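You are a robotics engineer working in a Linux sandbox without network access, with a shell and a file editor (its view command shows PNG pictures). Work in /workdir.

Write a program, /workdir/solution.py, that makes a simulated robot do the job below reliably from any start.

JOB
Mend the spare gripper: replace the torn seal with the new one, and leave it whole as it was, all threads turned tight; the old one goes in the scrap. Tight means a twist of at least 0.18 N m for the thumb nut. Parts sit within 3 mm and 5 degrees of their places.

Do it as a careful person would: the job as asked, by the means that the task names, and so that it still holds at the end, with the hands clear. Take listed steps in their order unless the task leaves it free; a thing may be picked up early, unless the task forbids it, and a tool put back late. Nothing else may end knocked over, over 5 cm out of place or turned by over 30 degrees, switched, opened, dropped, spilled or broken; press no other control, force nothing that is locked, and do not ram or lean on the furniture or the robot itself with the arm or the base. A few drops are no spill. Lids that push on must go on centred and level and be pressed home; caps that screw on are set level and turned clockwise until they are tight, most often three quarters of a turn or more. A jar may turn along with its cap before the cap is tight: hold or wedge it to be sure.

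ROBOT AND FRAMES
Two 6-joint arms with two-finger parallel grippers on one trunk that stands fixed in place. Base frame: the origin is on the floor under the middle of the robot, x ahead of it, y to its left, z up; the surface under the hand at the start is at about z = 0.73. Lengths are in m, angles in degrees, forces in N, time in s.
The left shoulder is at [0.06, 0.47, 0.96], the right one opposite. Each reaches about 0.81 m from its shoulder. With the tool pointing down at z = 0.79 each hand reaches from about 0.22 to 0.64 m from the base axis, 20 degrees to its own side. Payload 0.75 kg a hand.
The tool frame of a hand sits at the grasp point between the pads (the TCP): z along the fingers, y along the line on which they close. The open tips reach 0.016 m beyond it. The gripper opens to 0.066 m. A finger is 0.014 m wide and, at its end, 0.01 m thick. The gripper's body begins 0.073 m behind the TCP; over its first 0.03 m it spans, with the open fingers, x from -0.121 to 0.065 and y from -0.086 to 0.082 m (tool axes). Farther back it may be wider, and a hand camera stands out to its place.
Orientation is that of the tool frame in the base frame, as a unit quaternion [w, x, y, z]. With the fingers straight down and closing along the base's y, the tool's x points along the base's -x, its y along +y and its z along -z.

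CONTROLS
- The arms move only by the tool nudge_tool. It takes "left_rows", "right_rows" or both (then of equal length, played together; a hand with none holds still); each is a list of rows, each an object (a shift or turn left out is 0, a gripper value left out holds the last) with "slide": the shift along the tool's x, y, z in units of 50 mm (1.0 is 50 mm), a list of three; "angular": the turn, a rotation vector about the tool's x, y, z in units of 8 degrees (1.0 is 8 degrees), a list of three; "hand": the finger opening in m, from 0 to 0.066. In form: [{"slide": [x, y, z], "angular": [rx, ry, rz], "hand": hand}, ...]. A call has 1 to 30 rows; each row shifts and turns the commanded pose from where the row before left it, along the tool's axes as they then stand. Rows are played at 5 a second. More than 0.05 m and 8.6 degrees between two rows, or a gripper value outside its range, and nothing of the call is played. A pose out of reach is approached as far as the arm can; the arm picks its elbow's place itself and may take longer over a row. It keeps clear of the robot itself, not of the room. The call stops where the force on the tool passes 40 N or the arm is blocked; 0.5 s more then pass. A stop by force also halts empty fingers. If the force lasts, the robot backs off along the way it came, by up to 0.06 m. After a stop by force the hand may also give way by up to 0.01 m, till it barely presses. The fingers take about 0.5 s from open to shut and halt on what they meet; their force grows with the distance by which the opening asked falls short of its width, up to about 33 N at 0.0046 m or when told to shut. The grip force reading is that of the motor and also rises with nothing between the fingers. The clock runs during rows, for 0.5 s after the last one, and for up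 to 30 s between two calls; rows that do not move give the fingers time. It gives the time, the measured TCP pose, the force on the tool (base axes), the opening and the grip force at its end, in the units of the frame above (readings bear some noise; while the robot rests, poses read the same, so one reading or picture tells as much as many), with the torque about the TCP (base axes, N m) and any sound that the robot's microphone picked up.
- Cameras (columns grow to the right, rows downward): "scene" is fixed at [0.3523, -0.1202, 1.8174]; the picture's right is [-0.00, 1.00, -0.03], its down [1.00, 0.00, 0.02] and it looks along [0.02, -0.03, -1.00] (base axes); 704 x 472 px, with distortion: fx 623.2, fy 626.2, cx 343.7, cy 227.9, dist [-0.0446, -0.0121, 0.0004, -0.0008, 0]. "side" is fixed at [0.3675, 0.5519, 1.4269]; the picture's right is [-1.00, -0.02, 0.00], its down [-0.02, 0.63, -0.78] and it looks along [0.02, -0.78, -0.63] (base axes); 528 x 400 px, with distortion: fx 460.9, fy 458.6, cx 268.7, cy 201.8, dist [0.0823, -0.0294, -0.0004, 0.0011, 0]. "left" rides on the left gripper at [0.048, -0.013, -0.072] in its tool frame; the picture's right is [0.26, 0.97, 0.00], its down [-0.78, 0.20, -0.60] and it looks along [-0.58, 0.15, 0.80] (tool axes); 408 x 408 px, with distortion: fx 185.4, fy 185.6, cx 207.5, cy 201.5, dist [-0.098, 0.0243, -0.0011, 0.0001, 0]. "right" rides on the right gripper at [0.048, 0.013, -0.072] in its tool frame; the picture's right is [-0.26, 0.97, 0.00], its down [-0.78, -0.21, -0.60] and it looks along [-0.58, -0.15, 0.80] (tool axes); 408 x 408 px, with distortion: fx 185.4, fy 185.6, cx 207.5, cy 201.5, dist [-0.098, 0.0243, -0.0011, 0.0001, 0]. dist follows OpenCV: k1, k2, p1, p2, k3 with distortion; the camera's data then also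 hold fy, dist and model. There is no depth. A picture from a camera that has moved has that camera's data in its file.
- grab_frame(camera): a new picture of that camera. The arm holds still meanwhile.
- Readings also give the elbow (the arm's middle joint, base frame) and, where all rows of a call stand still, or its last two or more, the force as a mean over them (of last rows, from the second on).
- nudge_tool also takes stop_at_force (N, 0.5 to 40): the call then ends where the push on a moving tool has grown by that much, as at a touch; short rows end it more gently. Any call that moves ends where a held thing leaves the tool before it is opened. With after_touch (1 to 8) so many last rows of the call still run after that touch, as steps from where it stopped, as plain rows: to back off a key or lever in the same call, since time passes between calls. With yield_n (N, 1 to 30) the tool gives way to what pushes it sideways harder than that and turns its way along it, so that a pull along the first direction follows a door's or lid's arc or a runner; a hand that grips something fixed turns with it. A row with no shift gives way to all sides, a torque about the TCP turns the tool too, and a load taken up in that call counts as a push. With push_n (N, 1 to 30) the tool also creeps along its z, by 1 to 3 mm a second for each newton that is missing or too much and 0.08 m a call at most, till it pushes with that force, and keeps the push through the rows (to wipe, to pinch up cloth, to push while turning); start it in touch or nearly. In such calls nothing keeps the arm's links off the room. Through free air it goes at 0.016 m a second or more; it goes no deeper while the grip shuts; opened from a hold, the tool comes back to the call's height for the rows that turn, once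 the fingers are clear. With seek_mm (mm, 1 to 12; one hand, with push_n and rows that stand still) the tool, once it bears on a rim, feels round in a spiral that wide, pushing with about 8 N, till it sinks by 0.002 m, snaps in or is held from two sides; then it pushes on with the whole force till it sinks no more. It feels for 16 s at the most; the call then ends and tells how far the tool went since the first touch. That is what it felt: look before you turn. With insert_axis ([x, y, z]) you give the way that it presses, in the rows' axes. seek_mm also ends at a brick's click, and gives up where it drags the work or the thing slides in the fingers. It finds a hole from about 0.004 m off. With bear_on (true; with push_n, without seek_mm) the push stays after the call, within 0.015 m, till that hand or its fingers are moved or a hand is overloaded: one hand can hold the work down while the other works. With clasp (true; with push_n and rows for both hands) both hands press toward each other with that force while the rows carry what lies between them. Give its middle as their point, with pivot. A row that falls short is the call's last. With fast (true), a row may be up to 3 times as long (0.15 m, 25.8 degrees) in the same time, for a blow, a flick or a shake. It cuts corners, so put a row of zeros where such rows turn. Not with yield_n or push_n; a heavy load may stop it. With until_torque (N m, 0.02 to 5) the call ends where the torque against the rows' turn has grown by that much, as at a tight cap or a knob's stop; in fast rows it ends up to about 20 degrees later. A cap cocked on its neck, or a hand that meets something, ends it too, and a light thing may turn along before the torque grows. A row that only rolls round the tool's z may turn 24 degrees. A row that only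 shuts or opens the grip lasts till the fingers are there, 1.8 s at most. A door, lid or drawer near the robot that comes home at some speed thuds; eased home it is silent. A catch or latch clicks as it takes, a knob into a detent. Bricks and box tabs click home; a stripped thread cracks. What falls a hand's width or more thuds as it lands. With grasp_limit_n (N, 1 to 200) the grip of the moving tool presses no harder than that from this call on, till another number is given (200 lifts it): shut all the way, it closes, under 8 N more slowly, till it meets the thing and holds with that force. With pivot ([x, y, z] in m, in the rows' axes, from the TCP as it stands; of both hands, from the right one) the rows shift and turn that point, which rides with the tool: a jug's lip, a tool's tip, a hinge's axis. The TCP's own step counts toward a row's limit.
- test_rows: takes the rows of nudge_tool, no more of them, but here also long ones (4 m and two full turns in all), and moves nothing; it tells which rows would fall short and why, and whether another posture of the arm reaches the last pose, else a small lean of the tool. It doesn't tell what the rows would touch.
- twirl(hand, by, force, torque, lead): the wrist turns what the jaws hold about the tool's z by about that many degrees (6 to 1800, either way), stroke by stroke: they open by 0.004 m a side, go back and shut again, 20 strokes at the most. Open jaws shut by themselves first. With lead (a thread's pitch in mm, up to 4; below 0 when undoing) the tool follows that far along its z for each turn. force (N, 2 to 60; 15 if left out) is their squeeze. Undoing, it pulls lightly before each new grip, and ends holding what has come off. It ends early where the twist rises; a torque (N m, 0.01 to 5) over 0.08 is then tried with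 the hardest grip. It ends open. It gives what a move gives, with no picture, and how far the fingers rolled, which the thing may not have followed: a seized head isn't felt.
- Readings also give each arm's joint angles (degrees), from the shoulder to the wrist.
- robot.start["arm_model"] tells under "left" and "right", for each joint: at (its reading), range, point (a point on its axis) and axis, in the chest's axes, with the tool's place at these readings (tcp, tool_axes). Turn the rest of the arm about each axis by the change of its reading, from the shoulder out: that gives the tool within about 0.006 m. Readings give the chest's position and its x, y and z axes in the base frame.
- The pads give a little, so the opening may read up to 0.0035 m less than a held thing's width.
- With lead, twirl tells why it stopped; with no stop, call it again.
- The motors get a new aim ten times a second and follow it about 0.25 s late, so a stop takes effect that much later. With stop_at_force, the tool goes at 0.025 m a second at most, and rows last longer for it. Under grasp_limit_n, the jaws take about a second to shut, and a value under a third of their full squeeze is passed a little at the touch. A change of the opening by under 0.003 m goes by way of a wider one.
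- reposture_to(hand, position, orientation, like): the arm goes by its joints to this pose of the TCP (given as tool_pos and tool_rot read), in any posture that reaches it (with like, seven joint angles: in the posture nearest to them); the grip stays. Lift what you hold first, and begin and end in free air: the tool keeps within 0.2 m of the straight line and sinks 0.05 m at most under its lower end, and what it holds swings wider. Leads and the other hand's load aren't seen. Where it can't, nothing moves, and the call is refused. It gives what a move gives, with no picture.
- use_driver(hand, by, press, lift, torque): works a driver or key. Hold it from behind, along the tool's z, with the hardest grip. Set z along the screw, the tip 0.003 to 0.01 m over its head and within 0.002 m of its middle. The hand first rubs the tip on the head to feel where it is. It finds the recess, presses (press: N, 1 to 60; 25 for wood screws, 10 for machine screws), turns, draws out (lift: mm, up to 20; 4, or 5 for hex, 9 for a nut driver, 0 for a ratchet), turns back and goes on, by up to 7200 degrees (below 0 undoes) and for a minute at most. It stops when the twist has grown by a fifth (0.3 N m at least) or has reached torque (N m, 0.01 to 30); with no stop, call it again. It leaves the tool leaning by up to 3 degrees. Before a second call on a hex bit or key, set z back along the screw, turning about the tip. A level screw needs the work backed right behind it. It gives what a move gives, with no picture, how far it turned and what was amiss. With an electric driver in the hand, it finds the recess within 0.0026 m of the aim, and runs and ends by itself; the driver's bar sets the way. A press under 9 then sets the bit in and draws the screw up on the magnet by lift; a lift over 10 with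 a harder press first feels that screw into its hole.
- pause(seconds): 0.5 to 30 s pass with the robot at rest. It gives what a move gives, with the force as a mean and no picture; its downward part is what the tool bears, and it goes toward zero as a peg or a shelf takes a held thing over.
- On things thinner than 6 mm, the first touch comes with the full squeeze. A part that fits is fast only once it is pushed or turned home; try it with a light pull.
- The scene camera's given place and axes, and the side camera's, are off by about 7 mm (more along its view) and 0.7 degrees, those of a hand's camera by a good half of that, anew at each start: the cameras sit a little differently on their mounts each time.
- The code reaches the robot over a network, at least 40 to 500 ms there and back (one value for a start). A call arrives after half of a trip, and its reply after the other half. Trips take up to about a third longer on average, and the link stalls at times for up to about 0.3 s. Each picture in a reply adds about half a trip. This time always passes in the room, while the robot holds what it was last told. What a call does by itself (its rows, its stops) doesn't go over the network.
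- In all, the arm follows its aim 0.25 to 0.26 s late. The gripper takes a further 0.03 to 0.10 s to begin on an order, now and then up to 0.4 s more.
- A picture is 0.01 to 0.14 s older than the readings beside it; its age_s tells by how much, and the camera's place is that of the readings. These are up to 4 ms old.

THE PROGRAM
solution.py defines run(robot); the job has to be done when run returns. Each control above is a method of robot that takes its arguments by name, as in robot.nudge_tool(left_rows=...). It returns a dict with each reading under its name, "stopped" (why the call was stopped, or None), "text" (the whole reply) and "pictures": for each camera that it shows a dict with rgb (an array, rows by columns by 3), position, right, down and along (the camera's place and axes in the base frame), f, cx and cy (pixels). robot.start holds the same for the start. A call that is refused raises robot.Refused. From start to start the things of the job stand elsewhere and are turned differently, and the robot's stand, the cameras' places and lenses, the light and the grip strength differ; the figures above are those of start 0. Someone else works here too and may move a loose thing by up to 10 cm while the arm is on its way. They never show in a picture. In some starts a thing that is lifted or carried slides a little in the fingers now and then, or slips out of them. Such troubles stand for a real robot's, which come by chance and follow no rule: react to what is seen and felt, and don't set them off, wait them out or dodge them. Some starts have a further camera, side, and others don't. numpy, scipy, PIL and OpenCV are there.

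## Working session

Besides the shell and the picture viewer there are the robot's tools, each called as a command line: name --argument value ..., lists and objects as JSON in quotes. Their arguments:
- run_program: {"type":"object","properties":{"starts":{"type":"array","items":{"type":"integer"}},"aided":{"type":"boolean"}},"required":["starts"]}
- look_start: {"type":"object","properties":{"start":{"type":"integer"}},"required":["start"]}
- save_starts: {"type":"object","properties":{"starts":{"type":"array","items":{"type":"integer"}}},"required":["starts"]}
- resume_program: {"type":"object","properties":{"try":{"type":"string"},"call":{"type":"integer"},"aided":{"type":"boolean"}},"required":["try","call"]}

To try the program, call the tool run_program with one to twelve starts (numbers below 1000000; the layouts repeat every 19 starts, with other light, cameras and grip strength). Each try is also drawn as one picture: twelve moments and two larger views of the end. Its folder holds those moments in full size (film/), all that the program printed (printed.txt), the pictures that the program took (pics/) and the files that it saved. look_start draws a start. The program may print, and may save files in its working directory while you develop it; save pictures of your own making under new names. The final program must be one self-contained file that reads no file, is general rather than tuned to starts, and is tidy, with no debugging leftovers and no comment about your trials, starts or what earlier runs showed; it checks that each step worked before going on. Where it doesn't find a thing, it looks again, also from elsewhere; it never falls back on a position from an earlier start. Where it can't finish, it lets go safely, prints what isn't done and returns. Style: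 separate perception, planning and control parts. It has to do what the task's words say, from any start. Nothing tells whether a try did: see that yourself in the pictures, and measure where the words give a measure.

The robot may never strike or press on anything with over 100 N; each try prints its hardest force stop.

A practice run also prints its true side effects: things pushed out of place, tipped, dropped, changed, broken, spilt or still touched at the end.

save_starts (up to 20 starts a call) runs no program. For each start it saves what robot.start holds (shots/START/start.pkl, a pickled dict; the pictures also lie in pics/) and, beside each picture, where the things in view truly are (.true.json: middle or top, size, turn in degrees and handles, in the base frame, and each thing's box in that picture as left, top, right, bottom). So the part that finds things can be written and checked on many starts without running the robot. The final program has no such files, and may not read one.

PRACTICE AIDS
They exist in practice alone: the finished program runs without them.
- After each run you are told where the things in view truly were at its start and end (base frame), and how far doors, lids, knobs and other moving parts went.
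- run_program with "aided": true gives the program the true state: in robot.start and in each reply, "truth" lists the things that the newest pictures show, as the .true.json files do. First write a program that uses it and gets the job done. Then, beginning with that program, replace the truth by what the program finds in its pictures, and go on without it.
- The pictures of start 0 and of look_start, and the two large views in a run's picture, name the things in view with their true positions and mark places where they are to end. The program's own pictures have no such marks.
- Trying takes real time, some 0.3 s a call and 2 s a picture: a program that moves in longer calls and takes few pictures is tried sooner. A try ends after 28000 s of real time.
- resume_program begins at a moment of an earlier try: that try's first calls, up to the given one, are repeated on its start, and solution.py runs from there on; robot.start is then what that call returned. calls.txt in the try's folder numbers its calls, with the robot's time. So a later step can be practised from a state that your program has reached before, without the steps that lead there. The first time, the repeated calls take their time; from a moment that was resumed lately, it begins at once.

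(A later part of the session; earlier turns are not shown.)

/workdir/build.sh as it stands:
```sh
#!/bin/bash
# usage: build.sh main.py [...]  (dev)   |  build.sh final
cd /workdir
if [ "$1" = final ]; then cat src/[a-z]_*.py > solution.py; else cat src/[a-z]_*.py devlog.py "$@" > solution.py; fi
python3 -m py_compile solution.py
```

```bash
cd /workdir && cat src/z_job.py src/g_arm.py
```

```text
# ----------------------------------------------------------------------------
# The job
# ----------------------------------------------------------------------------

class Job:
    """Takes the spare gripper apart, changes its seal and puts it together again."""

    ATTEMPTS = 24

    def __init__(self, robot):
        start, sides = robot.start, ("right", "left")
        chest = pose(start["chest position"], Rotation.from_matrix(np.array(start["chest axes"]).T).as_matrix())
        linkages = {side: Linkage(start["arm_model"][side], chest) for side in sides}
        calibration = Calibration(linkages, {side: linkages[side].angles(reading_pose(start, side)) for side in sides})
        self.robot, self.bench = robot, Bench(calibration)
        self.arms = [Arm(robot, side, linkages[side], calibration) for side in sides]
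        self.hands = Hands(self.bench, self.arms)
        bench = self.bench
        self.steps = [*((thing, "table") for thing in (*bench.fingers, *bench.nuts, bench.plate)), (bench.torn, "tray"),
                      *((thing, "seat") for thing in (bench.seal, bench.plate, *bench.nuts, *bench.fingers))]

    def survey(self):
        """Finds the spare gripper, calibrates both hands on it, finds the tray and the new seal and maps the table."""
        bench = self.bench
        views = [self.calibrate_camera(arm) for arm in self.arms] + self.find_stand()
        self.arms.sort(key=lambda arm: np.linalg.norm(arm.linkage.shoulder - bench.stand[:3, 3]))
        views += self.calibrate_arms()
        self.spot(bench.tray, views, -0.2)
        self.spot(bench.seal, views[::-1], 0.2)
        for view in views:
            if view.arm is self.arms[0]:
                self.hands.eyes.sight_tray(view)
        T = bench.where(bench.seal)
        bench.note(bench.seal, upright((*T[:2, 3], bench.level + BLOCK_HIGH), yaw_of(T)))
        bench.chart(view.top(bench.level) for view in views)
        reserve_spots(bench, *self.arms)

    def calibrate_camera(self, arm):
        """Takes a hand home and finds where its camera sits; returns the view from there."""
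        first = View(arm, self.robot.start["pictures"][arm.side])
        arm.glide((home_of(arm), CRUISE), opening=OPEN)
        view = arm.look()
        arm.mount = fit_mount(arm, [first, view])
        return view

    def find_stand(self):
        """Looks down on the table from one place after another till the spare gripper shows; returns the views."""
        views = []
        for x, y in ((0.33, -0.15), (0.33, 0.15), (0.42, -0.2), (0.42, 0.2), (0.3, 0), (0.4, -0.4), (0.4, 0.4)):
            arm = self.arms[y > 0]
            self.hands.go_home(self.arms[y <= 0])
            arm.glide((upright((x, y, TABLE + 0.33)) @ FLIP, CRUISE))
            views.append(arm.look())
            if self.hands.eyes.sight_stand(views[-1]):
                return views
        raise Missing("the spare gripper cannot be found")

    def calibrate_arms(self):
        """Looks at the spare gripper twice with each hand; returns the views."""
        (worker, helper), views = self.arms, []
        for arm, aside, height, yaw in ((worker, (-0.02, -0.03), 0.28, 90), (worker, (-0.02, 0.03), 0.28, -90),
                                        (helper, (0, 0), 0.3, 0), (helper, (-0.06, 0.05), 0.26, 25)):
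            view = self.hands.look_at(arm, self.bench.stand[:3, 3] + (*aside, 0), height, yaw * DEG)
            if view:
                self.hands.eyes.sight_stand(view)
                views.append(view)
        return views

    def spot(self, thing, views, aside):
        """Finds a thing in one of the views, or else goes looking for it, first that far beside the spare gripper."""
        for view in views:
            T = self.hands.eyes.search(view, thing, view.camera[:3, 3], 0.35)
            if T is not None:
                return self.bench.note(thing, T)
        thing.last_seen = self.bench.stand[:3, 3] + (0, aside, 0)
        self.hands.find(thing)

    def arrived(self, thing, destination):
        if destination == "seat":
            return thing.seated and thing.fast
        if thing.seated:
            return False
        if destination == "tray":
            return self.bench.in_tray(thing) == 1
        return self.bench.height_of(thing) < 12 * MM and self.bench.in_tray(thing) == 0

    def advance(self, thing, destination):
        """Makes one move toward the destination."""
        hands = self.hands
        plan = plan_move(self.bench, self.arms, thing, destination)
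        if plan is None:
            return self.dislodge(thing)
        if destination == "seat" and thing.seated and thing.kind is NUT:
            return hands.tighten(plan)
        hands.take(plan)
        if not plan.final:
            hands.set_down(plan.arm, plan.goal)
        elif destination == "tray":
            hands.scrap(plan.arm, plan.goal)
        else:
            hands.fit(plan.arm, plan.goal)

    def dislodge(self, thing):
        """Makes room round a thing that cannot be taken: pulls off a finger, to push it into the open with."""
        bench = self.bench
        for finger in bench.fingers:
            if finger.seated and finger is not thing:
                self.steps.append((finger, "seat"))
                return self.advance(finger, "table")
        push = plan_push(bench, self.arms, thing)
        bench.pare()
        if not push:
            bench.lose(thing, bench.where(thing)[:3, 3])
            raise Trouble(f"there is no way to take the {thing.name}")
        self.hands.push(thing, *push)

    def bring(self, thing, destination):
        """Gets a thing to the table, into the tray or fast on its seat, in as many moves as it takes."""
        trouble = None
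        for _ in range(self.ATTEMPTS):
            try:
                if trouble:
                    self.hands.recover(trouble)
                trouble = None
                for wanted in (self.bench.tray, thing):
                    if self.bench.where(wanted) is None:
                        self.hands.find(wanted)
                if self.arrived(thing, destination):
                    return
                self.advance(thing, destination)
            except (Trouble, self.robot.Refused) as error:
                print("trying again:", error)
                trouble = error
        raise Trouble(f"the {thing.name} could not be brought to the {destination}")

    def mend(self):
        self.survey()
        while self.steps:
            self.bring(*self.steps[0])
            self.steps.pop(0)

    def withdraw(self, trouble):
        """Lets go of what is still held and takes the hands clear, as far as they can go."""
        for move in (partial(self.hands.recover, trouble), *(partial(self.hands.go_home, arm) for arm in self.arms)):
            try:
                move()
            except (Trouble, self.robot.Refused) as error:
                print("while withdrawing:", error)


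def run(robot):
    job, trouble = Job(robot), None
    try:
        job.mend()
    except Exception as error:                           # whatever went wrong, the hands still have to let go
        trouble = error
        print("stopped:", error)
    job.withdraw(trouble)
    for thing, destination in job.steps:
        print(f"not done: {thing.name} to the {destination}")


# ----------------------------------------------------------------------------
# Control: one arm
# ----------------------------------------------------------------------------

class Trouble(Exception):
    """A step did not work."""


class Slipped(Trouble):
    """The held thing has left the jaws."""


class Missing(Exception):
    """A thing is nowhere to be seen."""


def reading_pose(reply, side):
    w, x, y, z = reply[side + "_tool_rot"]
    return pose(reply[side + "_tool_pos"], Rotation.from_quat([x, y, z, w]).as_matrix())


class Friction:
    """Kalman filter over how far each joint's command must lie from its reading: by its sag, and by its play either
    way. The rows are relative, so it also finds by how much the robot's command has drifted from the one kept here."""

    PLAY = np.array([0.14, 0.55, 0.36, 0.15, 0.19, 0.18]) * DEG
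    STRAY = np.array([0.08, 0.2, 0.18, 0.08, 0.12, 0.1]) * DEG
    WEIGHT = np.array([-1.15, -0.3, -0.4, 0.55]) * DEG

    def __init__(self, linkage):
        self.linkage = linkage
        self.state = np.r_[np.zeros(6), self.PLAY, self.WEIGHT]
        self.covariance = np.diag(np.r_[self.STRAY, 0.22 * self.PLAY, np.full(4, 0.2 * DEG), np.zeros(6)] ** 2)

    @staticmethod
    def slope(q, way):
        upper, fore = np.sin(q[1]), np.sin(q[1] + q[2])
        weight = np.zeros((6, 4))
        weight[1], weight[2, 2] = (upper, fore, 0, way[1] * max(upper, 0)), fore
        return np.c_[np.eye(6), np.diag(way), weight]

    def aim(self, q, way=np.zeros(6)):
        """The command that brings the joints, each moving its way, to these angles, or with no way lets them rest."""
        return q + self.slope(q, way) @ self.state

    def doubt_command(self, q, angles):
        lever = self.linkage.jacobian(q, np.zeros(3)) * angles
        self.covariance[-6:, -6:] += lever @ lever.T

    def learn(self, q, way, short, travel):
        """Takes in how far each joint fell short of its aim after a move in free air; returns the command's drift."""
        keep = np.r_[np.full(6, np.exp(-0.1 - travel / (10 * DEG))), np.ones(16)]
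        P = self.covariance * np.outer(keep, keep)
        P[:6, :6] += np.diag((1 - keep[:6] ** 2) * self.STRAY ** 2)
        moved = np.abs(way) == 1
        slope = np.c_[self.slope(q, way), -np.linalg.inv(self.linkage.jacobian(q, np.zeros(3)))][moved]
        doubt = slope @ P @ slope.T + np.eye(moved.sum()) * (0.06 * DEG) ** 2
        gain, limit = P @ slope.T @ np.linalg.inv(doubt), 3 * np.sqrt(np.diag(doubt))
        state = np.r_[self.state, np.zeros(6)]
        state = keep * state + gain @ np.clip(short[moved] + slope @ (state - keep * state), -limit, limit)
        state[6:12] = np.clip(state[6:12], 0.5 * self.PLAY, 1.8 * self.PLAY)
        self.state, self.covariance = state[:-6], P - gain @ slope @ P
        return step(state[-6:])


class Arm:
    """Moves one hand to true poses in spite of its joints' offsets, sag and friction."""

    def __init__(self, robot, side, linkage, calibration):
        self.robot, self.side, self.linkage, self.calibration = robot, side, linkage, calibration
        self.reply = robot.start
        self.given_mount = inv(reading_pose(self.reply, side)) @ Picture(robot.start["pictures"][side]).reported
        self.mount = self.given_mount
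        self.friction = Friction(linkage)
        self.command = linkage.tool(self.friction.aim(self.q))
        self.friction.doubt_command(self.q, 0.7 * DEG)
        self.held = None
        self.heard = ""
        self.sightings = 0

    @property
    def q(self):
        return self.linkage.angles(reading_pose(self.reply, self.side))

    @property
    def tool(self):
        return self.calibration.true_tool(self.side, self.q)

    @property
    def width(self):
        return self.reply[self.side + "_gripper_width"]

    @property
    def force(self):
        return np.array(self.reply[self.side + "_wrist_force"])

    @property
    def twist(self):
        """The torque that resists a clockwise roll."""
        return -reading_pose(self.reply, self.side)[:3, 2] @ self.reply[self.side + "_moment"]

    def angles_for(self, T):
        return self.calibration.angles_for(self.side, T)

    def look(self):
        return View(self, self.robot.grab_frame(camera=self.side)["pictures"][self.side])

    def send(self, rows, **options):
        """Plays rows of (twist, opening); returns why the arm stopped early, if it did."""
        for first in range(0, len(rows), 30):
            batch, command = [], self.command
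            for move, opening in rows[first:first + 30]:
                batch.append({"slide": (move[:3] / 0.05).tolist(), "angular": (move[3:] / (8 * DEG)).tolist()})
                if opening is not None:
                    batch[-1]["hand"] = float(opening)
                command = command @ step(move)
            self.reply = self.robot.nudge_tool(**{self.side + "_rows": batch}, **options)
            stopped = self.reply["stopped"]
            if stopped:                                  # the robot then holds the arm about where it stands
                command = self.linkage.tool(0.2 * self.q + 0.8 * self.friction.aim(self.q))
            self.command = command
            self.friction.doubt_command(self.q, 1.5 * Friction.PLAY if stopped else 0.025 * DEG)
            self.heard += " " + str(self.reply.get("heard") or "")
            if self.held and (self.width < 6 * MM or "left the tool" in (stopped or "")):
                raise Slipped(f"the {self.held.thing.name} slipped out of the jaws")
            if stopped:
                return stopped
        return None

    def rows_to(self, aims, opening=None):
        """The rows that command these angles one after another."""
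        rows, here = [], self.command
        for q in aims:
            target = self.linkage.tool(q)
            whole = gap(here, target)
            parts = int(np.ceil(max(np.linalg.norm(whole[:3]) / 0.048, np.linalg.norm(whole[3:]) / (8.4 * DEG), 1e-6)))
            for remaining in range(parts, 0, -1):
                move = gap(here, target) / remaining
                rows.append((move, None if rows else opening))
                here = here @ step(move)
        return rows

    def follow(self, path, opening=None, free=True, **options):
        """Runs along a list of angles, leading each joint by its friction, and relaxes at the end."""
        start = here = self.q
        way, aims = np.zeros(6), []
        for q in path:
            way, here = np.clip(way + (q - here) / (0.05 * DEG), -1, 1), q
            aims.append(self.friction.aim(q, way))
        stopped = self.send(self.rows_to([*aims, aims[-1], aims[-1], self.friction.aim(here)], opening), **options)
        if free and not stopped:
            self.command = self.friction.learn(here, way, here - self.q, np.abs(here - start)[:3].max()) @ self.command
        return stopped

    def glide(self, *legs, **options):
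        """Moves the tool along straight legs, each a pose and a pace per row, with eased corners and ends."""
        track = [self.tool]
        for T, pace in legs:
            track += trace(track[-1], T, self.angles_for, pace)
        return self.follow(eased(np.array([self.q, *map(self.angles_for, track[1:])])), **options)

    def relax(self, opening=None):
        """Takes the push off the hand where it stands, and then sets the jaws."""
        rows = self.rows_to([self.friction.aim(self.q)])
        self.send(rows if opening is None else [*rows, (np.zeros(6), opening), (np.zeros(6), None)])

    def grip(self, opening):
        """Sets the jaws, a little higher up if their tips catch on what is under them; returns how wide they stand."""
        for _ in range(3):
            if not self.send([(np.zeros(6), opening), (np.zeros(6), None)]):
                return self.width
            self.sink(-1.5 * MM)
        raise Trouble(f"the {self.side} jaws are blocked")

    def roll(self, angle, rate=22 * DEG, **options):
        count = int(np.ceil(abs(angle) / rate))
        return self.send([(np.r_[np.zeros(5), angle / count], None)] * count, **options)

    def lever(self, point):
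        """How a point of the tool moves, and the tool turns, with each joint."""
        return self.linkage.jacobian(self.q, apply(reading_pose(self.reply, self.side), point))

    def settle(self, T, point=(0, 0, 0), across=1.0 * MM, height=1.5 * MM, spin=1.0 * DEG, tries=3, free=True):
        """Brings a point of the tool to where it is with the tool at T, by the shoulder and the wrist if they can."""
        for left in range(tries, -1, -1):
            now = self.tool
            miss = np.r_[apply(T, point) - apply(now, point), rotvec(T[:3, :3] @ now[:3, :3].T)]
            sideways, askew = np.linalg.norm(miss[:2]), np.linalg.norm(miss[3:5]) > 1.6 * DEG
            if sideways < across and abs(miss[2]) < height and abs(miss[5]) < spin and not askew:
                return True
            if not left:
                return False
            change = self.angles_for(T) - self.q
            if not askew and sideways < 3 * MM and abs(miss[2]) < 6 * MM:
                used = [True, True, abs(miss[2]) > 0.8 * height, abs(miss[5]) > 0.6 * spin]
                joints, axes = np.array([3, 4, 1, 5])[used], np.array([0, 1, 2, 5])[used]
                change = np.zeros(6)
                change[joints] = np.linalg.lstsq(self.lever(point)[np.ix_(axes, joints)], miss[axes], rcond=None)[0]
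            if self.follow([self.q + change], free=free):
                return False

    def lifted(self, T, height):
        """The pose from which the shoulder alone lowers the tool by that height to T."""
        q = self.angles_for(T)
        q[1] += height / self.linkage.jacobian(q)[2, 1]
        return self.calibration.true_tool(self.side, q)

    def sink(self, depth):
        """Lowers the tool by the shoulder alone, so that the other joints' friction cannot bend its way."""
        change = np.eye(6)[1] * -depth / self.lever(np.zeros(3))[2, 1]
        return self.follow([self.q + part * change for part in (0.25, 0.5, 0.75, 1)], free=False)

    def stir(self, depth, point, centre, radius):
        """Bears down like sink while the wrist leads a point of the tool in a spiral round a centre nearby."""
        lever = self.lever(point)
        down = np.eye(6)[1] * -depth / lever[2, 1]
        sideways = np.eye(6)[:, 3:5] @ np.linalg.inv(lever[:2, 3:5])
        spiral = [radius * np.sin(angle) * rot((0, 0, 6 * angle))[:2, 0] for angle in np.linspace(0, np.pi, 22)]
        return self.follow([self.q + down + sideways @ (centre + offset) for offset in spiral], free=False)
```

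```bash
cd /workdir && ./build.sh final && cmp solution.py tmp/solution_046.py && echo identical && wc solution.py && grep -n -i -E "open\(|pickle|truth|devlog|start[0-9]|trial|debug|TODO|imwrite|\.save" solution.py; sed -n 1,40p solution.py; python3 -m pyflakes solution.py 2>&1 | head
```

```text
identical
  2564  15558 125390 solution.py
"""Mends the spare gripper: takes it apart, scraps the torn seal, and builds it up again on the new one.

Perception fits models of the things' edges to the hand cameras' pictures and, with the spare gripper as a landmark,
keeps track of where the hands truly are. Planning picks grasps, places and routes on a height map of the bench.
Control moves the arms against their friction and holds the skills: take, set down, fit, screw and push. The job
brings one thing after another to its place, checks that it is there, and looks and plans anew if it is not.
"""

from functools import lru_cache, partial
from itertools import islice, product, takewhile

import cv2
import numpy as np
from scipy.spatial import ConvexHull
from scipy.spatial.transform import Rotation

MM = 1e-3
DEG = np.pi / 180


# ----------------------------------------------------------------------------
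# Geometry
# ----------------------------------------------------------------------------

def mm(*values):
    return np.array(values, float) * MM


def lattice(xs, ys, zs):
    return np.stack(np.meshgrid(xs, ys, zs, indexing="ij"), -1).reshape(-1, 3)


def box(half_x, half_y, z0, z1, centre=(0, 0)):
    return lattice((centre[0] - half_x, centre[0] + half_x), (centre[1] - half_y, centre[1] + half_y), (z0, z1))


def pose(position=(0, 0, 0), rotation=None):
    T = np.eye(4)
    T[:3, 3] = position
    if rotation is not None:
python3.13: No module named pyflakes
```

run_program --starts '[150,151,152,153,154,155,156,157,158,159,160,161]' --aided false

```text
start 150: the program ran to its end; ended at 988 s after 401 calls; force stops 0; side effects: none; picture: runs/048_start150/film.png
truly, at the start (base frame, m): seal middle [0.479, 0.078, 0.749], turned -113.0 degrees; cover plate middle [0.414, -0.13, 0.856], turned -90.0 degrees; thumb nut middle [0.414, -0.067, 0.869], turned -90.0 degrees; gripper finger middle [0.414, -0.107, 0.901], turned -90.0 degrees; thumb nut middle [0.414, -0.193, 0.869], turned -90.0 degrees; gripper finger middle [0.414, -0.153, 0.901], turned 90.0 degrees; torn seal middle [0.414, -0.13, 0.847], turned -90.0 degrees; scrap top [0.363, -0.274, 0.733], turned 144.0 degrees; seal block middle [0.479, 0.078, 0.737], turned -113.0 degrees; scrap tray middle [0.363, -0.274, 0.745], turned 144.0 degrees; leaflet middle [0.687, -0.105, 0.863], turned -81.0 degrees; garnish board middle [0.349, 0.445, 0.803], turned 0.0 degrees
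truly, at the end (base frame, m): seal middle [0.414, -0.129, 0.847], turned -90.0 degrees; cover plate middle [0.415, -0.13, 0.856], turned -90.0 degrees; thumb nut middle [0.414, -0.067, 0.869], turned -57.0 degrees; gripper finger middle [0.414, -0.107, 0.901], turned -89.0 degrees; thumb nut middle [0.414, -0.193, 0.869], turned -67.0 degrees; gripper finger middle [0.414, -0.153, 0.901], turned 91.0 degrees; torn seal middle [0.374, -0.284, 0.739], turned -35.0 degrees; scrap top [0.366, -0.274, 0.733], turned 147.0 degrees; garnish board middle [0.349, 0.445, 0.803], turned 0.0 degrees; scrap tray middle [0.366, -0.274, 0.745], turned 147.0 degrees; board block middle [0.349, 0.49, 0.743], turned -90.0 degrees; beaker middle [0.514, 0.545, 0.771], turned 90.0 degrees

start 151: the program ran to its end; ended at 1218 s after 506 calls; force stops 0; side effects: none; picture: runs/048_start151/film.png
truly, at the start (base frame, m): seal middle [0.415, 0.107, 0.749], turned -129.0 degrees; cover plate middle [0.364, -0.18, 0.856], turned -90.0 degrees; thumb nut middle [0.364, -0.117, 0.869], turned -90.0 degrees; gripper finger middle [0.364, -0.157, 0.901], turned -90.0 degrees; thumb nut middle [0.364, -0.243, 0.869], turned -90.0 degrees; gripper finger middle [0.364, -0.203, 0.901], turned 90.0 degrees; torn seal middle [0.364, -0.18, 0.847], turned -90.0 degrees; scrap top [0.454, -0.45, 0.733], turned -90.0 degrees; scrap tray middle [0.454, -0.45, 0.745], turned -90.0 degrees; seal block middle [0.415, 0.107, 0.737], turned -129.0 degrees
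truly, at the end (base frame, m): seal middle [0.363, -0.181, 0.847], turned -90.0 degrees; cover plate middle [0.363, -0.181, 0.856], turned -90.0 degrees; thumb nut middle [0.364, -0.117, 0.869], turned 73.0 degrees; gripper finger middle [0.364, -0.157, 0.901], turned -90.0 degrees; thumb nut middle [0.364, -0.243, 0.869], turned -87.0 degrees; gripper finger middle [0.364, -0.203, 0.901], turned 90.0 degrees; torn seal middle [0.455, -0.448, 0.739], turned -89.0 degrees; scrap top [0.449, -0.45, 0.733], turned -90.0 degrees; garnish board middle [0.299, 0.395, 0.803], turned 0.0 degrees; garnish board middle [0.299, 0.44, 0.803], turned 0.0 degrees; garnish board middle [0.299, 0.485, 0.803], turned 0.0 degrees; board block middle [0.299, 0.44, 0.743], turned -90.0 degrees; beaker middle [0.464, 0.395, 0.771], turned 90.0 degrees; beaker middle [0.464, 0.495, 0.771], turned 90.0 degrees; scrap tray middle [0.449, -0.45, 0.745], turned -90.0 degrees; seal block middle [0.415, 0.107, 0.737], turned -129.0 degrees
trying again: the cover plate slipped out of the jaws
trying again: the new seal is not where it was
trying again: the cover plate slipped out of the jaws
trying again: the thumb nut slipped out of the jaws

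start 152: the program ran to its end; ended at 957 s after 410 calls; force stops 0; side effects: none; picture: runs/048_start152/film.png
truly, at the start (base frame, m): seal middle [0.376, 0.017, 0.749], turned -83.0 degrees; cover plate middle [0.414, -0.13, 0.856], turned -90.0 degrees; thumb nut middle [0.414, -0.067, 0.869], turned -90.0 degrees; gripper finger middle [0.414, -0.107, 0.901], turned -90.0 degrees; thumb nut middle [0.414, -0.193, 0.869], turned -90.0 degrees; gripper finger middle [0.414, -0.153, 0.901], turned 90.0 degrees; torn seal middle [0.414, -0.13, 0.847], turned -90.0 degrees; scrap top [0.504, -0.4, 0.733], turned -90.0 degrees; garnish board middle [0.349, 0.535, 0.803], turned 0.0 degrees; garnish board middle [0.349, 0.49, 0.803], turned 0.0 degrees; beaker middle [0.514, 0.545, 0.771], turned 90.0 degrees; garnish board middle [0.349, 0.445, 0.803], turned 0.0 degrees; board block middle [0.349, 0.49, 0.743], turned -90.0 degrees; beaker middle [0.514, 0.445, 0.771], turned 90.0 degrees; scrap tray middle [0.504, -0.4, 0.745], turned -90.0 degrees; leaflet middle [0.713, 0.79, 0.863], turned -90.0 degrees
truly, at the end (base frame, m): seal middle [0.413, -0.131, 0.847], turned -90.0 degrees; cover plate middle [0.414, -0.13, 0.856], turned -90.0 degrees; thumb nut middle [0.414, -0.067, 0.869], turned -81.0 degrees; gripper finger middle [0.414, -0.107, 0.901], turned -90.0 degrees; thumb nut middle [0.414, -0.193, 0.869], turned 54.0 degrees; gripper finger middle [0.414, -0.153, 0.901], turned 91.0 degrees; torn seal middle [0.504, -0.401, 0.739], turned -89.0 degrees; scrap top [0.499, -0.4, 0.733], turned -90.0 degrees; garnish board middle [0.349, 0.445, 0.803], turned 0.0 degrees; garnish board middle [0.349, 0.49, 0.803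], turned 0.0 degrees; garnish board middle [0.349, 0.535, 0.803], turned 0.0 degrees; board block middle [0.349, 0.49, 0.743], turned -90.0 degrees; beaker middle [0.514, 0.445, 0.771], turned 90.0 degrees; scrap tray middle [0.499, -0.4, 0.745], turned -90.0 degrees; beaker middle [0.514, 0.545, 0.771], turned 90.0 degrees
trying again: the jaws met something on their way to the new seal
trying again: the thumb nut is not where it was

start 153: the program ran to its end; ended at 1155 s after 429 calls; force stops 0; side effects: none; picture: runs/048_start153/film.png
truly, at the start (base frame, m): seal middle [0.413, 0.12, 0.749], turned -93.0 degrees; cover plate middle [0.414, -0.13, 0.856], turned -90.0 degrees; thumb nut middle [0.414, -0.067, 0.869], turned -90.0 degrees; gripper finger middle [0.414, -0.107, 0.901], turned -90.0 degrees; thumb nut middle [0.414, -0.193, 0.869], turned -90.0 degrees; gripper finger middle [0.414, -0.153, 0.901], turned 90.0 degrees; torn seal middle [0.414, -0.13, 0.847], turned -90.0 degrees; scrap top [0.504, -0.4, 0.733], turned -90.0 degrees; seal block middle [0.413, 0.12, 0.737], turned -93.0 degrees; scrap tray middle [0.504, -0.4, 0.745], turned -90.0 degrees; leaflet middle [0.7, -0.045, 0.863], turned -93.0 degrees
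truly, at the end (base frame, m): seal middle [0.413, -0.13, 0.847], turned -90.0 degrees; cover plate middle [0.413, -0.131, 0.856], turned -90.0 degrees; thumb nut middle [0.414, -0.067, 0.869], turned -118.0 degrees; gripper finger middle [0.414, -0.107, 0.901], turned -90.0 degrees; thumb nut middle [0.414, -0.193, 0.869], turned -129.0 degrees; gripper finger middle [0.414, -0.153, 0.901], turned 90.0 degrees; torn seal middle [0.509, -0.399, 0.739], turned -90.0 degrees; scrap top [0.512, -0.4, 0.733], turned -90.0 degrees; garnish board middle [0.349, 0.445, 0.803], turned 0.0 degrees; garnish board middle [0.349, 0.49, 0.803], turned 0.0 degrees; garnish board middle [0.349, 0.535, 0.803], turned 0.0 degrees; board block middle [0.349, 0.49, 0.743], turned -90.0 degrees; beaker middle [0.514, 0.445, 0.771], turned 90.0 degrees; scrap tray middle [0.512, -0.4, 0.745], turned -90.0 degrees; beaker middle [0.514, 0.545, 0.771], turned 90.0 degrees; seal block middle [0.413, 0.12, 0.737], turned -93.0 degrees

start 154: the program ran to its end; ended at 1018 s after 413 calls; force stops 0; side effects: none; picture: runs/048_start154/film.png
truly, at the start (base frame, m): seal middle [0.375, 0.037, 0.749], turned -87.0 degrees; cover plate middle [0.364, -0.18, 0.856], turned -90.0 degrees; thumb nut middle [0.364, -0.117, 0.869], turned -90.0 degrees; gripper finger middle [0.364, -0.157, 0.901], turned -90.0 degrees; thumb nut middle [0.364, -0.243, 0.869], turned -90.0 degrees; gripper finger middle [0.364, -0.203, 0.901], turned 90.0 degrees; torn seal middle [0.364, -0.18, 0.847], turned -90.0 degrees; scrap top [0.454, -0.45, 0.733], turned -90.0 degrees; scrap tray middle [0.454, -0.45, 0.745], turned -90.0 degrees; seal block middle [0.375, 0.037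, 0.737], turned -87.0 degrees; leaflet middle [0.654, -0.135, 0.863], turned -85.0 degrees
truly, at the end (base frame, m): seal middle [0.364, -0.179, 0.847], turned -90.0 degrees; cover plate middle [0.364, -0.179, 0.856], turned -90.0 degrees; thumb nut middle [0.364, -0.117, 0.869], turned -137.0 degrees; gripper finger middle [0.364, -0.157, 0.901], turned -89.0 degrees; thumb nut middle [0.364, -0.243, 0.869], turned -99.0 degrees; gripper finger middle [0.364, -0.203, 0.901], turned 90.0 degrees; torn seal middle [0.458, -0.451, 0.739], turned -90.0 degrees; scrap top [0.457, -0.45, 0.733], turned -90.0 degrees; garnish board middle [0.299, 0.395, 0.803], turned 0.0 degrees; garnish board middle [0.299, 0.44, 0.803], turned 0.0 degrees; board block middle [0.299, 0.44, 0.743], turned -90.0 degrees; beaker middle [0.464, 0.395, 0.771], turned 90.0 degrees; beaker middle [0.464, 0.495, 0.771], turned 90.0 degrees; scrap tray middle [0.457, -0.45, 0.745], turned -90.0 degrees; seal block middle [0.374, 0.037, 0.737], turned -87.0 degrees
trying again: the cover plate is not where it was

start 155: the program ran to its end; ended at 1087 s after 448 calls; force stops 1, the hardest at 42 N; side effects: none; picture: runs/048_start155/film.png
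truly, at the start (base frame, m): seal middle [0.303, 0.013, 0.749], turned -54.0 degrees; cover plate middle [0.364, -0.18, 0.856], turned -90.0 degrees; thumb nut middle [0.364, -0.117, 0.869], turned -90.0 degrees; gripper finger middle [0.364, -0.157, 0.901], turned -90.0 degrees; thumb nut middle [0.364, -0.243, 0.869], turned -90.0 degrees; gripper finger middle [0.364, -0.203, 0.901], turned 90.0 degrees; torn seal middle [0.364, -0.18, 0.847], turned -90.0 degrees; scrap top [0.454, -0.45, 0.733], turned -90.0 degrees; garnish board middle [0.299, 0.485, 0.803], turned 0.0 degrees; garnish board middle [0.299, 0.44, 0.803], turned 0.0 degrees; garnish board middle [0.299, 0.395, 0.803], turned 0.0 degrees; beaker middle [0.464, 0.495, 0.771], turned 90.0 degrees; beaker middle [0.464, 0.395, 0.771], turned 90.0 degrees; board block middle [0.299, 0.44, 0.743], turned -90.0 degrees; scrap tray middle [0.454, -0.45, 0.745], turned -90.0 degrees; leaflet middle [0.663, 0.74, 0.863], turned -90.0 degrees
truly, at the end (base frame, m): seal middle [0.364, -0.18, 0.847], turned -90.0 degrees; cover plate middle [0.364, -0.18, 0.856], turned -90.0 degrees; thumb nut middle [0.364, -0.117, 0.869], turned -78.0 degrees; gripper finger middle [0.364, -0.157, 0.901], turned -89.0 degrees; thumb nut middle [0.364, -0.243, 0.869], turned -58.0 degrees; gripper finger middle [0.364, -0.203, 0.901], turned 91.0 degrees; torn seal middle [0.466, -0.451, 0.739], turned -90.0 degrees; scrap top [0.462, -0.449, 0.733], turned -90.0 degrees; garnish board middle [0.299, 0.395, 0.803], turned 0.0 degrees; garnish board middle [0.299, 0.44, 0.803], turned 0.0 degrees; garnish board middle [0.299, 0.485, 0.803], turned 0.0 degrees; board block middle [0.299, 0.44, 0.743], turned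 -90.0 degrees; beaker middle [0.464, 0.395, 0.771], turned 90.0 degrees; beaker middle [0.464, 0.495, 0.771], turned 90.0 degrees; scrap tray middle [0.462, -0.449, 0.745], turned -90.0 degrees
trying again: the thumb nut slipped out of the jaws

start 156: the program ran to its end; ended at 1028 s after 308 calls; force stops 0; side effects: none; picture: runs/048_start156/film.png
truly, at the start (base frame, m): seal middle [0.396, 0.103, 0.749], turned -78.0 degrees; cover plate middle [0.414, -0.13, 0.856], turned -90.0 degrees; thumb nut middle [0.414, -0.067, 0.869], turned -90.0 degrees; gripper finger middle [0.414, -0.107, 0.901], turned -90.0 degrees; thumb nut middle [0.414, -0.193, 0.869], turned -90.0 degrees; gripper finger middle [0.414, -0.153, 0.901], turned 90.0 degrees; torn seal middle [0.414, -0.13, 0.847], turned -90.0 degrees; scrap top [0.504, -0.4, 0.733], turned -90.0 degrees; seal block middle [0.396, 0.103, 0.737], turned -78.0 degrees; leaflet middle [0.675, -0.042, 0.863], turned -86.0 degrees; scrap tray middle [0.504, -0.4, 0.745], turned -90.0 degrees
truly, at the end (base frame, m): seal middle [0.396, 0.103, 0.749], turned -78.0 degrees; cover plate middle [0.414, -0.13, 0.856], turned -90.0 degrees; thumb nut middle [0.295, -0.2, 0.738], turned -81.0 degrees; gripper finger middle [0.383, -0.502, 0.769], turned -150.0 degrees; thumb nut middle [0.454, -0.34, 0.746], turned 70.0 degrees; gripper finger middle [0.525, -0.231, 0.769], turned 120.0 degrees; torn seal middle [0.414, -0.13, 0.847], turned -90.0 degrees; scrap top [0.5, -0.396, 0.733], turned -91.0 degrees; scrap tray middle [0.5, -0.396, 0.745], turned -91.0 degrees; seal block middle [0.396, 0.103, 0.737], turned -78.0 degrees
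trying again: the thumb nut slipped out of the jaws
trying again: there is no way to take the thumb nut
trying again: there is no way to take the thumb nut
trying again: there is no way to take the thumb nut
trying again: there is no way to take the thumb nut
trying again: there is no way to take the thumb nut
trying again: there is no way to take the thumb nut
trying again: the thumb nut is not where it was
trying again: the thumb nut is not where it was
trying again: the thumb nut is not where it was
trying again: the thumb nut is not where it was
trying again: the thumb nut is not where it was
trying again: the thumb nut is not where it was
trying again: the thumb nut is not where it was
trying again: the thumb nut is not where it was
trying again: the thumb nut is not where it was
trying again: the thumb nut is not where it was
trying again: the thumb nut is not where it was
trying again: the thumb nut is not where it was
trying again: the thumb nut is not where it was
trying again: the thumb nut is not where it was
trying again: the thumb nut is not where it was
trying again: the thumb nut is not where it was
stopped: the thumb nut could not be brought to the table
not done: thumb nut to the table
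not done: cover plate to the table
not done: torn seal to the tray
not done: new seal to the seat
not done: cover plate to the seat
not done: thumb nut to the seat
not done: thumb nut to the seat
not done: finger to the seat
not done: finger to the seat

start 157: the program ran to its end; ended at 1063 s after 408 calls; force stops 0; side effects: none; picture: runs/048_start157/film.png
truly, at the start (base frame, m): seal middle [0.558, 0.114, 0.749], turned -92.0 degrees; cover plate middle [0.414, -0.13, 0.856], turned -90.0 degrees; thumb nut middle [0.414, -0.067, 0.869], turned -90.0 degrees; gripper finger middle [0.414, -0.107, 0.901], turned -90.0 degrees; thumb nut middle [0.414, -0.193, 0.869], turned -90.0 degrees; gripper finger middle [0.414, -0.153, 0.901], turned 90.0 degrees; torn seal middle [0.414, -0.13, 0.847], turned -90.0 degrees; scrap top [0.504, -0.4, 0.733], turned -90.0 degrees; seal block middle [0.558, 0.114, 0.737], turned -92.0 degrees; scrap tray middle [0.504, -0.4, 0.745], turned -90.0 degrees; leaflet middle [0.708, -0.175, 0.863], turned -91.0 degrees; garnish board middle [0.349, 0.445, 0.803], turned 0.0 degrees
truly, at the end (base frame, m): seal middle [0.415, -0.129, 0.847], turned -90.0 degrees; cover plate middle [0.415, -0.13, 0.856], turned -90.0 degrees; thumb nut middle [0.414, -0.067, 0.869], turned -105.0 degrees; gripper finger middle [0.414, -0.107, 0.901], turned -90.0 degrees; thumb nut middle [0.414, -0.193, 0.869], turned -48.0 degrees; gripper finger middle [0.414, -0.153, 0.901], turned 90.0 degrees; torn seal middle [0.51, -0.397, 0.739], turned -90.0 degrees; scrap top [0.509, -0.4, 0.733], turned -90.0 degrees; garnish board middle [0.349, 0.445, 0.803], turned 0.0 degrees; garnish board middle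 [0.349, 0.49, 0.803], turned 0.0 degrees; garnish board middle [0.349, 0.535, 0.803], turned 0.0 degrees; board block middle [0.349, 0.49, 0.743], turned -90.0 degrees; beaker middle [0.514, 0.445, 0.771], turned 90.0 degrees; scrap tray middle [0.509, -0.4, 0.745], turned -90.0 degrees; beaker middle [0.514, 0.545, 0.771], turned 90.0 degrees
trying again: the new seal lies otherwise than planned

start 158: the program ran to its end; ended at 1144 s after 423 calls; force stops 0; side effects: none; picture: runs/048_start158/film.png
truly, at the start (base frame, m): seal middle [0.378, 0.046, 0.749], turned -55.0 degrees; cover plate middle [0.414, -0.13, 0.856], turned -90.0 degrees; thumb nut middle [0.414, -0.067, 0.869], turned -90.0 degrees; gripper finger middle [0.414, -0.107, 0.901], turned -90.0 degrees; thumb nut middle [0.414, -0.193, 0.869], turned -90.0 degrees; gripper finger middle [0.414, -0.153, 0.901], turned 90.0 degrees; torn seal middle [0.414, -0.13, 0.847], turned -90.0 degrees; scrap top [0.504, -0.4, 0.733], turned -90.0 degrees; seal block middle [0.378, 0.046, 0.737], turned -55.0 degrees; scrap tray middle [0.504, -0.4, 0.745], turned -90.0 degrees; leaflet middle [0.704, -0.164, 0.863], turned -93.0 degrees
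truly, at the end (base frame, m): seal middle [0.413, -0.131, 0.847], turned -90.0 degrees; cover plate middle [0.413, -0.131, 0.856], turned -90.0 degrees; thumb nut middle [0.414, -0.067, 0.869], turned -97.0 degrees; gripper finger middle [0.414, -0.107, 0.901], turned -89.0 degrees; thumb nut middle [0.414, -0.193, 0.869], turned -120.0 degrees; gripper finger middle [0.414, -0.153, 0.901], turned 90.0 degrees; torn seal middle [0.508, -0.4, 0.739], turned -90.0 degrees; scrap top [0.509, -0.4, 0.733], turned -90.0 degrees; board block middle [0.349, 0.49, 0.743], turned -90.0 degrees; scrap tray middle [0.509, -0.4, 0.745], turned -90.0 degrees; seal block middle [0.379, 0.046, 0.737], turned -55.0 degrees

start 159: the program ran to its end; ended at 975 s after 412 calls; force stops 0; side effects: none; picture: runs/048_start159/film.png
truly, at the start (base frame, m): seal middle [0.496, 0.031, 0.749], turned -80.0 degrees; cover plate middle [0.364, -0.13, 0.856], turned -90.0 degrees; thumb nut middle [0.364, -0.067, 0.869], turned -90.0 degrees; gripper finger middle [0.364, -0.107, 0.901], turned -90.0 degrees; thumb nut middle [0.364, -0.193, 0.869], turned -90.0 degrees; gripper finger middle [0.364, -0.153, 0.901], turned 90.0 degrees; torn seal middle [0.364, -0.13, 0.847], turned -90.0 degrees; scrap top [0.454, -0.4, 0.733], turned -90.0 degrees; scrap tray middle [0.454, -0.4, 0.745], turned -90.0 degrees; seal block middle [0.496, 0.031, 0.737], turned -80.0 degrees; leaflet middle [0.663, -0.054, 0.863], turned -91.0 degrees
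truly, at the end (base frame, m): seal middle [0.363, -0.13, 0.847], turned -90.0 degrees; cover plate middle [0.364, -0.129, 0.856], turned -90.0 degrees; thumb nut middle [0.364, -0.067, 0.869], turned 16.0 degrees; gripper finger middle [0.364, -0.107, 0.901], turned -89.0 degrees; thumb nut middle [0.364, -0.193, 0.869], turned -93.0 degrees; gripper finger middle [0.364, -0.153, 0.901], turned 90.0 degrees; torn seal middle [0.458, -0.399, 0.739], turned -90.0 degrees; scrap top [0.462, -0.4, 0.733], turned -90.0 degrees; scrap tray middle [0.462, -0.4, 0.745], turned -90.0 degrees

start 160: the program ran to its end; ended at 1033 s after 429 calls; force stops 0; side effects: none; picture: runs/048_start160/film.png
truly, at the start (base frame, m): seal middle [0.448, 0.038, 0.749], turned -63.0 degrees; cover plate middle [0.414, -0.13, 0.856], turned -90.0 degrees; thumb nut middle [0.414, -0.067, 0.869], turned -90.0 degrees; gripper finger middle [0.414, -0.107, 0.901], turned -90.0 degrees; thumb nut middle [0.414, -0.193, 0.869], turned -90.0 degrees; gripper finger middle [0.414, -0.153, 0.901], turned 90.0 degrees; torn seal middle [0.414, -0.13, 0.847], turned -90.0 degrees; scrap top [0.389, -0.281, 0.733], turned -21.0 degrees; seal block middle [0.448, 0.038, 0.737], turned -63.0 degrees; scrap tray middle [0.389, -0.281, 0.745], turned -21.0 degrees; leaflet middle [0.673, -0.024, 0.863], turned -95.0 degrees
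truly, at the end (base frame, m): seal middle [0.413, -0.131, 0.847], turned -90.0 degrees; cover plate middle [0.414, -0.131, 0.856], turned -90.0 degrees; thumb nut middle [0.414, -0.067, 0.869], turned 17.0 degrees; gripper finger middle [0.414, -0.107, 0.901], turned -90.0 degrees; thumb nut middle [0.414, -0.193, 0.869], turned -151.0 degrees; gripper finger middle [0.414, -0.153, 0.901], turned 90.0 degrees; torn seal middle [0.403, -0.288, 0.739], turned -18.0 degrees; scrap top [0.393, -0.283, 0.733], turned -15.0 degrees; garnish board middle [0.349, 0.445, 0.803], turned 0.0 degrees; garnish board middle [0.349, 0.49, 0.803], turned 0.0 degrees; garnish board middle [0.349, 0.535, 0.803], turned 0.0 degrees; scrap tray middle [0.393, -0.283, 0.745], turned -15.0 degrees; board block middle [0.349, 0.49, 0.743], turned -90.0 degrees; beaker middle [0.514, 0.445, 0.771], turned 90.0 degrees; beaker middle [0.514, 0.545, 0.771], turned 90.0 degrees

start 161: the program ran to its end; ended at 889 s after 402 calls; force stops 0; side effects: none; picture: runs/048_start161/film.png
truly, at the start (base frame, m): seal middle [0.362, 0.076, 0.749], turned -78.0 degrees; cover plate middle [0.414, -0.13, 0.856], turned -90.0 degrees; thumb nut middle [0.414, -0.067, 0.869], turned -90.0 degrees; gripper finger middle [0.414, -0.107, 0.901], turned -90.0 degrees; thumb nut middle [0.414, -0.193, 0.869], turned -90.0 degrees; gripper finger middle [0.414, -0.153, 0.901], turned 90.0 degrees; torn seal middle [0.414, -0.13, 0.847], turned -90.0 degrees; scrap top [0.504, -0.4, 0.733], turned -90.0 degrees; seal block middle [0.362, 0.076, 0.737], turned -78.0 degrees; scrap tray middle [0.504, -0.4, 0.745], turned -90.0 degrees; leaflet middle [0.668, -0.014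, 0.863], turned -93.0 degrees
truly, at the end (base frame, m): seal middle [0.414, -0.13, 0.847], turned -90.0 degrees; cover plate middle [0.413, -0.131, 0.856], turned -90.0 degrees; thumb nut middle [0.414, -0.067, 0.869], turned -76.0 degrees; gripper finger middle [0.414, -0.107, 0.901], turned -89.0 degrees; thumb nut middle [0.414, -0.193, 0.869], turned -66.0 degrees; gripper finger middle [0.414, -0.153, 0.901], turned 91.0 degrees; torn seal middle [0.508, -0.401, 0.739], turned -91.0 degrees; scrap top [0.507, -0.399, 0.733], turned -90.0 degrees; beaker middle [0.514, 0.445, 0.771], turned 90.0 degrees; scrap tray middle [0.507, -0.399, 0.745], turned -90.0 degrees; seal block middle [0.362, 0.075, 0.737], turned -78.0 degrees
```

View /workdir/runs/048_start156/film.png

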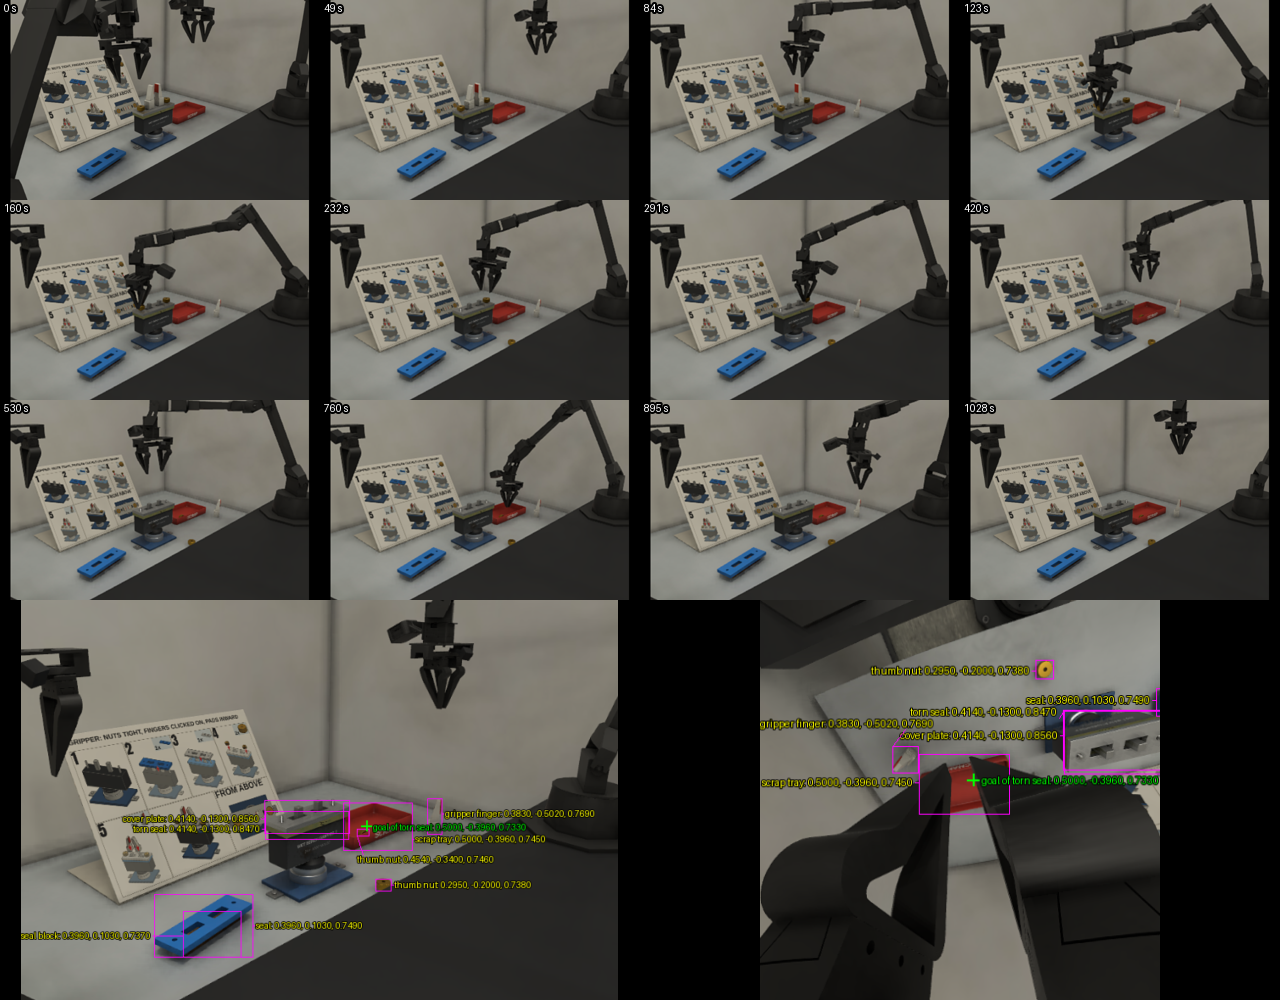

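```bash
cd /workdir && cp solution.py tmp/solution_048.py && ls runs/048_start156 runs/048_start156/pics | head -120 && cut -c1-200 runs/048_start156/calls.txt | sed -n 130,200p
```

```text
runs/048_start156:
calls.txt
film
film.png
pics
printed.txt
solution.py

runs/048_start156/pics:
000_left.json
000_left.png
000_right.json
000_right.png
000_scene.json
000_scene.png
000_side.json
000_side.png
002_right.json
002_right.png
005_left.json
005_left.png
007_right.json
007_right.png
010_right.json
010_right.png
014_right.json
014_right.png
018_left.json
018_left.png
021_left.json
021_left.png
025_right.json
025_right.png
038_right.json
038_right.png
041_right.json
041_right.png
053_right.json
053_right.png
056_right.json
056_right.png
115_right.json
115_right.png
118_right.json
118_right.png
167_right.json
167_right.png
170_right.json
170_right.png
172_right.json
172_right.png
174_right.json
174_right.png
177_right.json
177_right.png
179_right.json
179_right.png
181_right.json
181_right.png
184_right.json
184_right.png
191_right.json
191_right.png
194_right.json
194_right.png
196_right.json
196_right.png
198_right.json
198_right.png
201_right.json
201_right.png
203_right.json
203_right.png
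206_right.json
206_right.png
209_right.json
209_right.png
213_right.json
213_right.png
216_right.json
216_right.png
220_right.json
220_right.png
222_right.json
222_right.png
226_right.json
226_right.png
229_right.json
229_right.png
231_right.json
231_right.png
235_right.json
235_right.png
238_right.json
238_right.png
240_right.json
240_right.png
242_right.json
242_right.png
245_right.json
245_right.png
248_right.json
248_right.png
251_right.json
251_right.png
253_right.json
253_right.png
256_right.json
256_right.png
259_right.json
259_right.png
261_right.json
261_right.png
263_right.json
263_right.png
265_right.json
265_right.png
268_right.json
268_right.png
270_right.json
130 323.9 s nudge_tool
131 327.0 s nudge_tool
132 328.5 s nudge_tool
133 331.2 s nudge_tool
134 337.9 s nudge_tool
135 338.1 s grab_frame
136 344.0 s nudge_tool
137 344.2 s grab_frame
138 354.6 s nudge_tool
139 354.8 s grab_frame
140 360.7 s nudge_tool
141 360.9 s grab_frame
142 370.7 s nudge_tool
143 371.0 s grab_frame
144 377.9 s nudge_tool
145 378.2 s grab_frame
146 384.6 s nudge_tool
147 384.9 s grab_frame
148 394.3 s nudge_tool
149 394.5 s grab_frame
150 398.4 s nudge_tool
151 399.9 s nudge_tool
152 401.4 s nudge_tool
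153 404.8 s nudge_tool
154 408.1 s nudge_tool
155 411.2 s nudge_tool
156 411.5 s grab_frame
157 419.7 s nudge_tool
158 420.0 s grab_frame
159 428.5 s nudge_tool
160 428.7 s grab_frame
161 438.1 s nudge_tool
162 438.4 s grab_frame
163 452.3 s nudge_tool
164 452.5 s grab_frame
165 467.2 s nudge_tool
166 467.4 s grab_frame
167 476.7 s nudge_tool
168 476.9 s grab_frame
169 494.5 s nudge_tool
170 495.5 s nudge_tool
171 495.7 s grab_frame
172 502.7 s nudge_tool
173 503.6 s nudge_tool
174 503.9 s grab_frame
175 521.6 s nudge_tool
176 522.7 s nudge_tool
177 522.9 s grab_frame
178 529.9 s nudge_tool
179 530.9 s nudge_tool
180 531.1 s grab_frame
181 537.0 s nudge_tool
182 537.2 s grab_frame
183 560.6 s nudge_tool
184 563.8 s nudge_tool
185 564.0 s grab_frame
186 571.4 s nudge_tool
187 572.4 s nudge_tool
188 572.6 s grab_frame
189 581.9 s nudge_tool
190 582.1 s grab_frame
191 599.4 s nudge_tool
192 600.4 s nudge_tool
193 600.6 s grab_frame
194 607.8 s nudge_tool
195 608.8 s nudge_tool
196 609.1 s grab_frame
197 625.9 s nudge_tool
198 626.1 s grab_frame
199 629.5 s nudge_tool
200 629.7 s grab_frame
```

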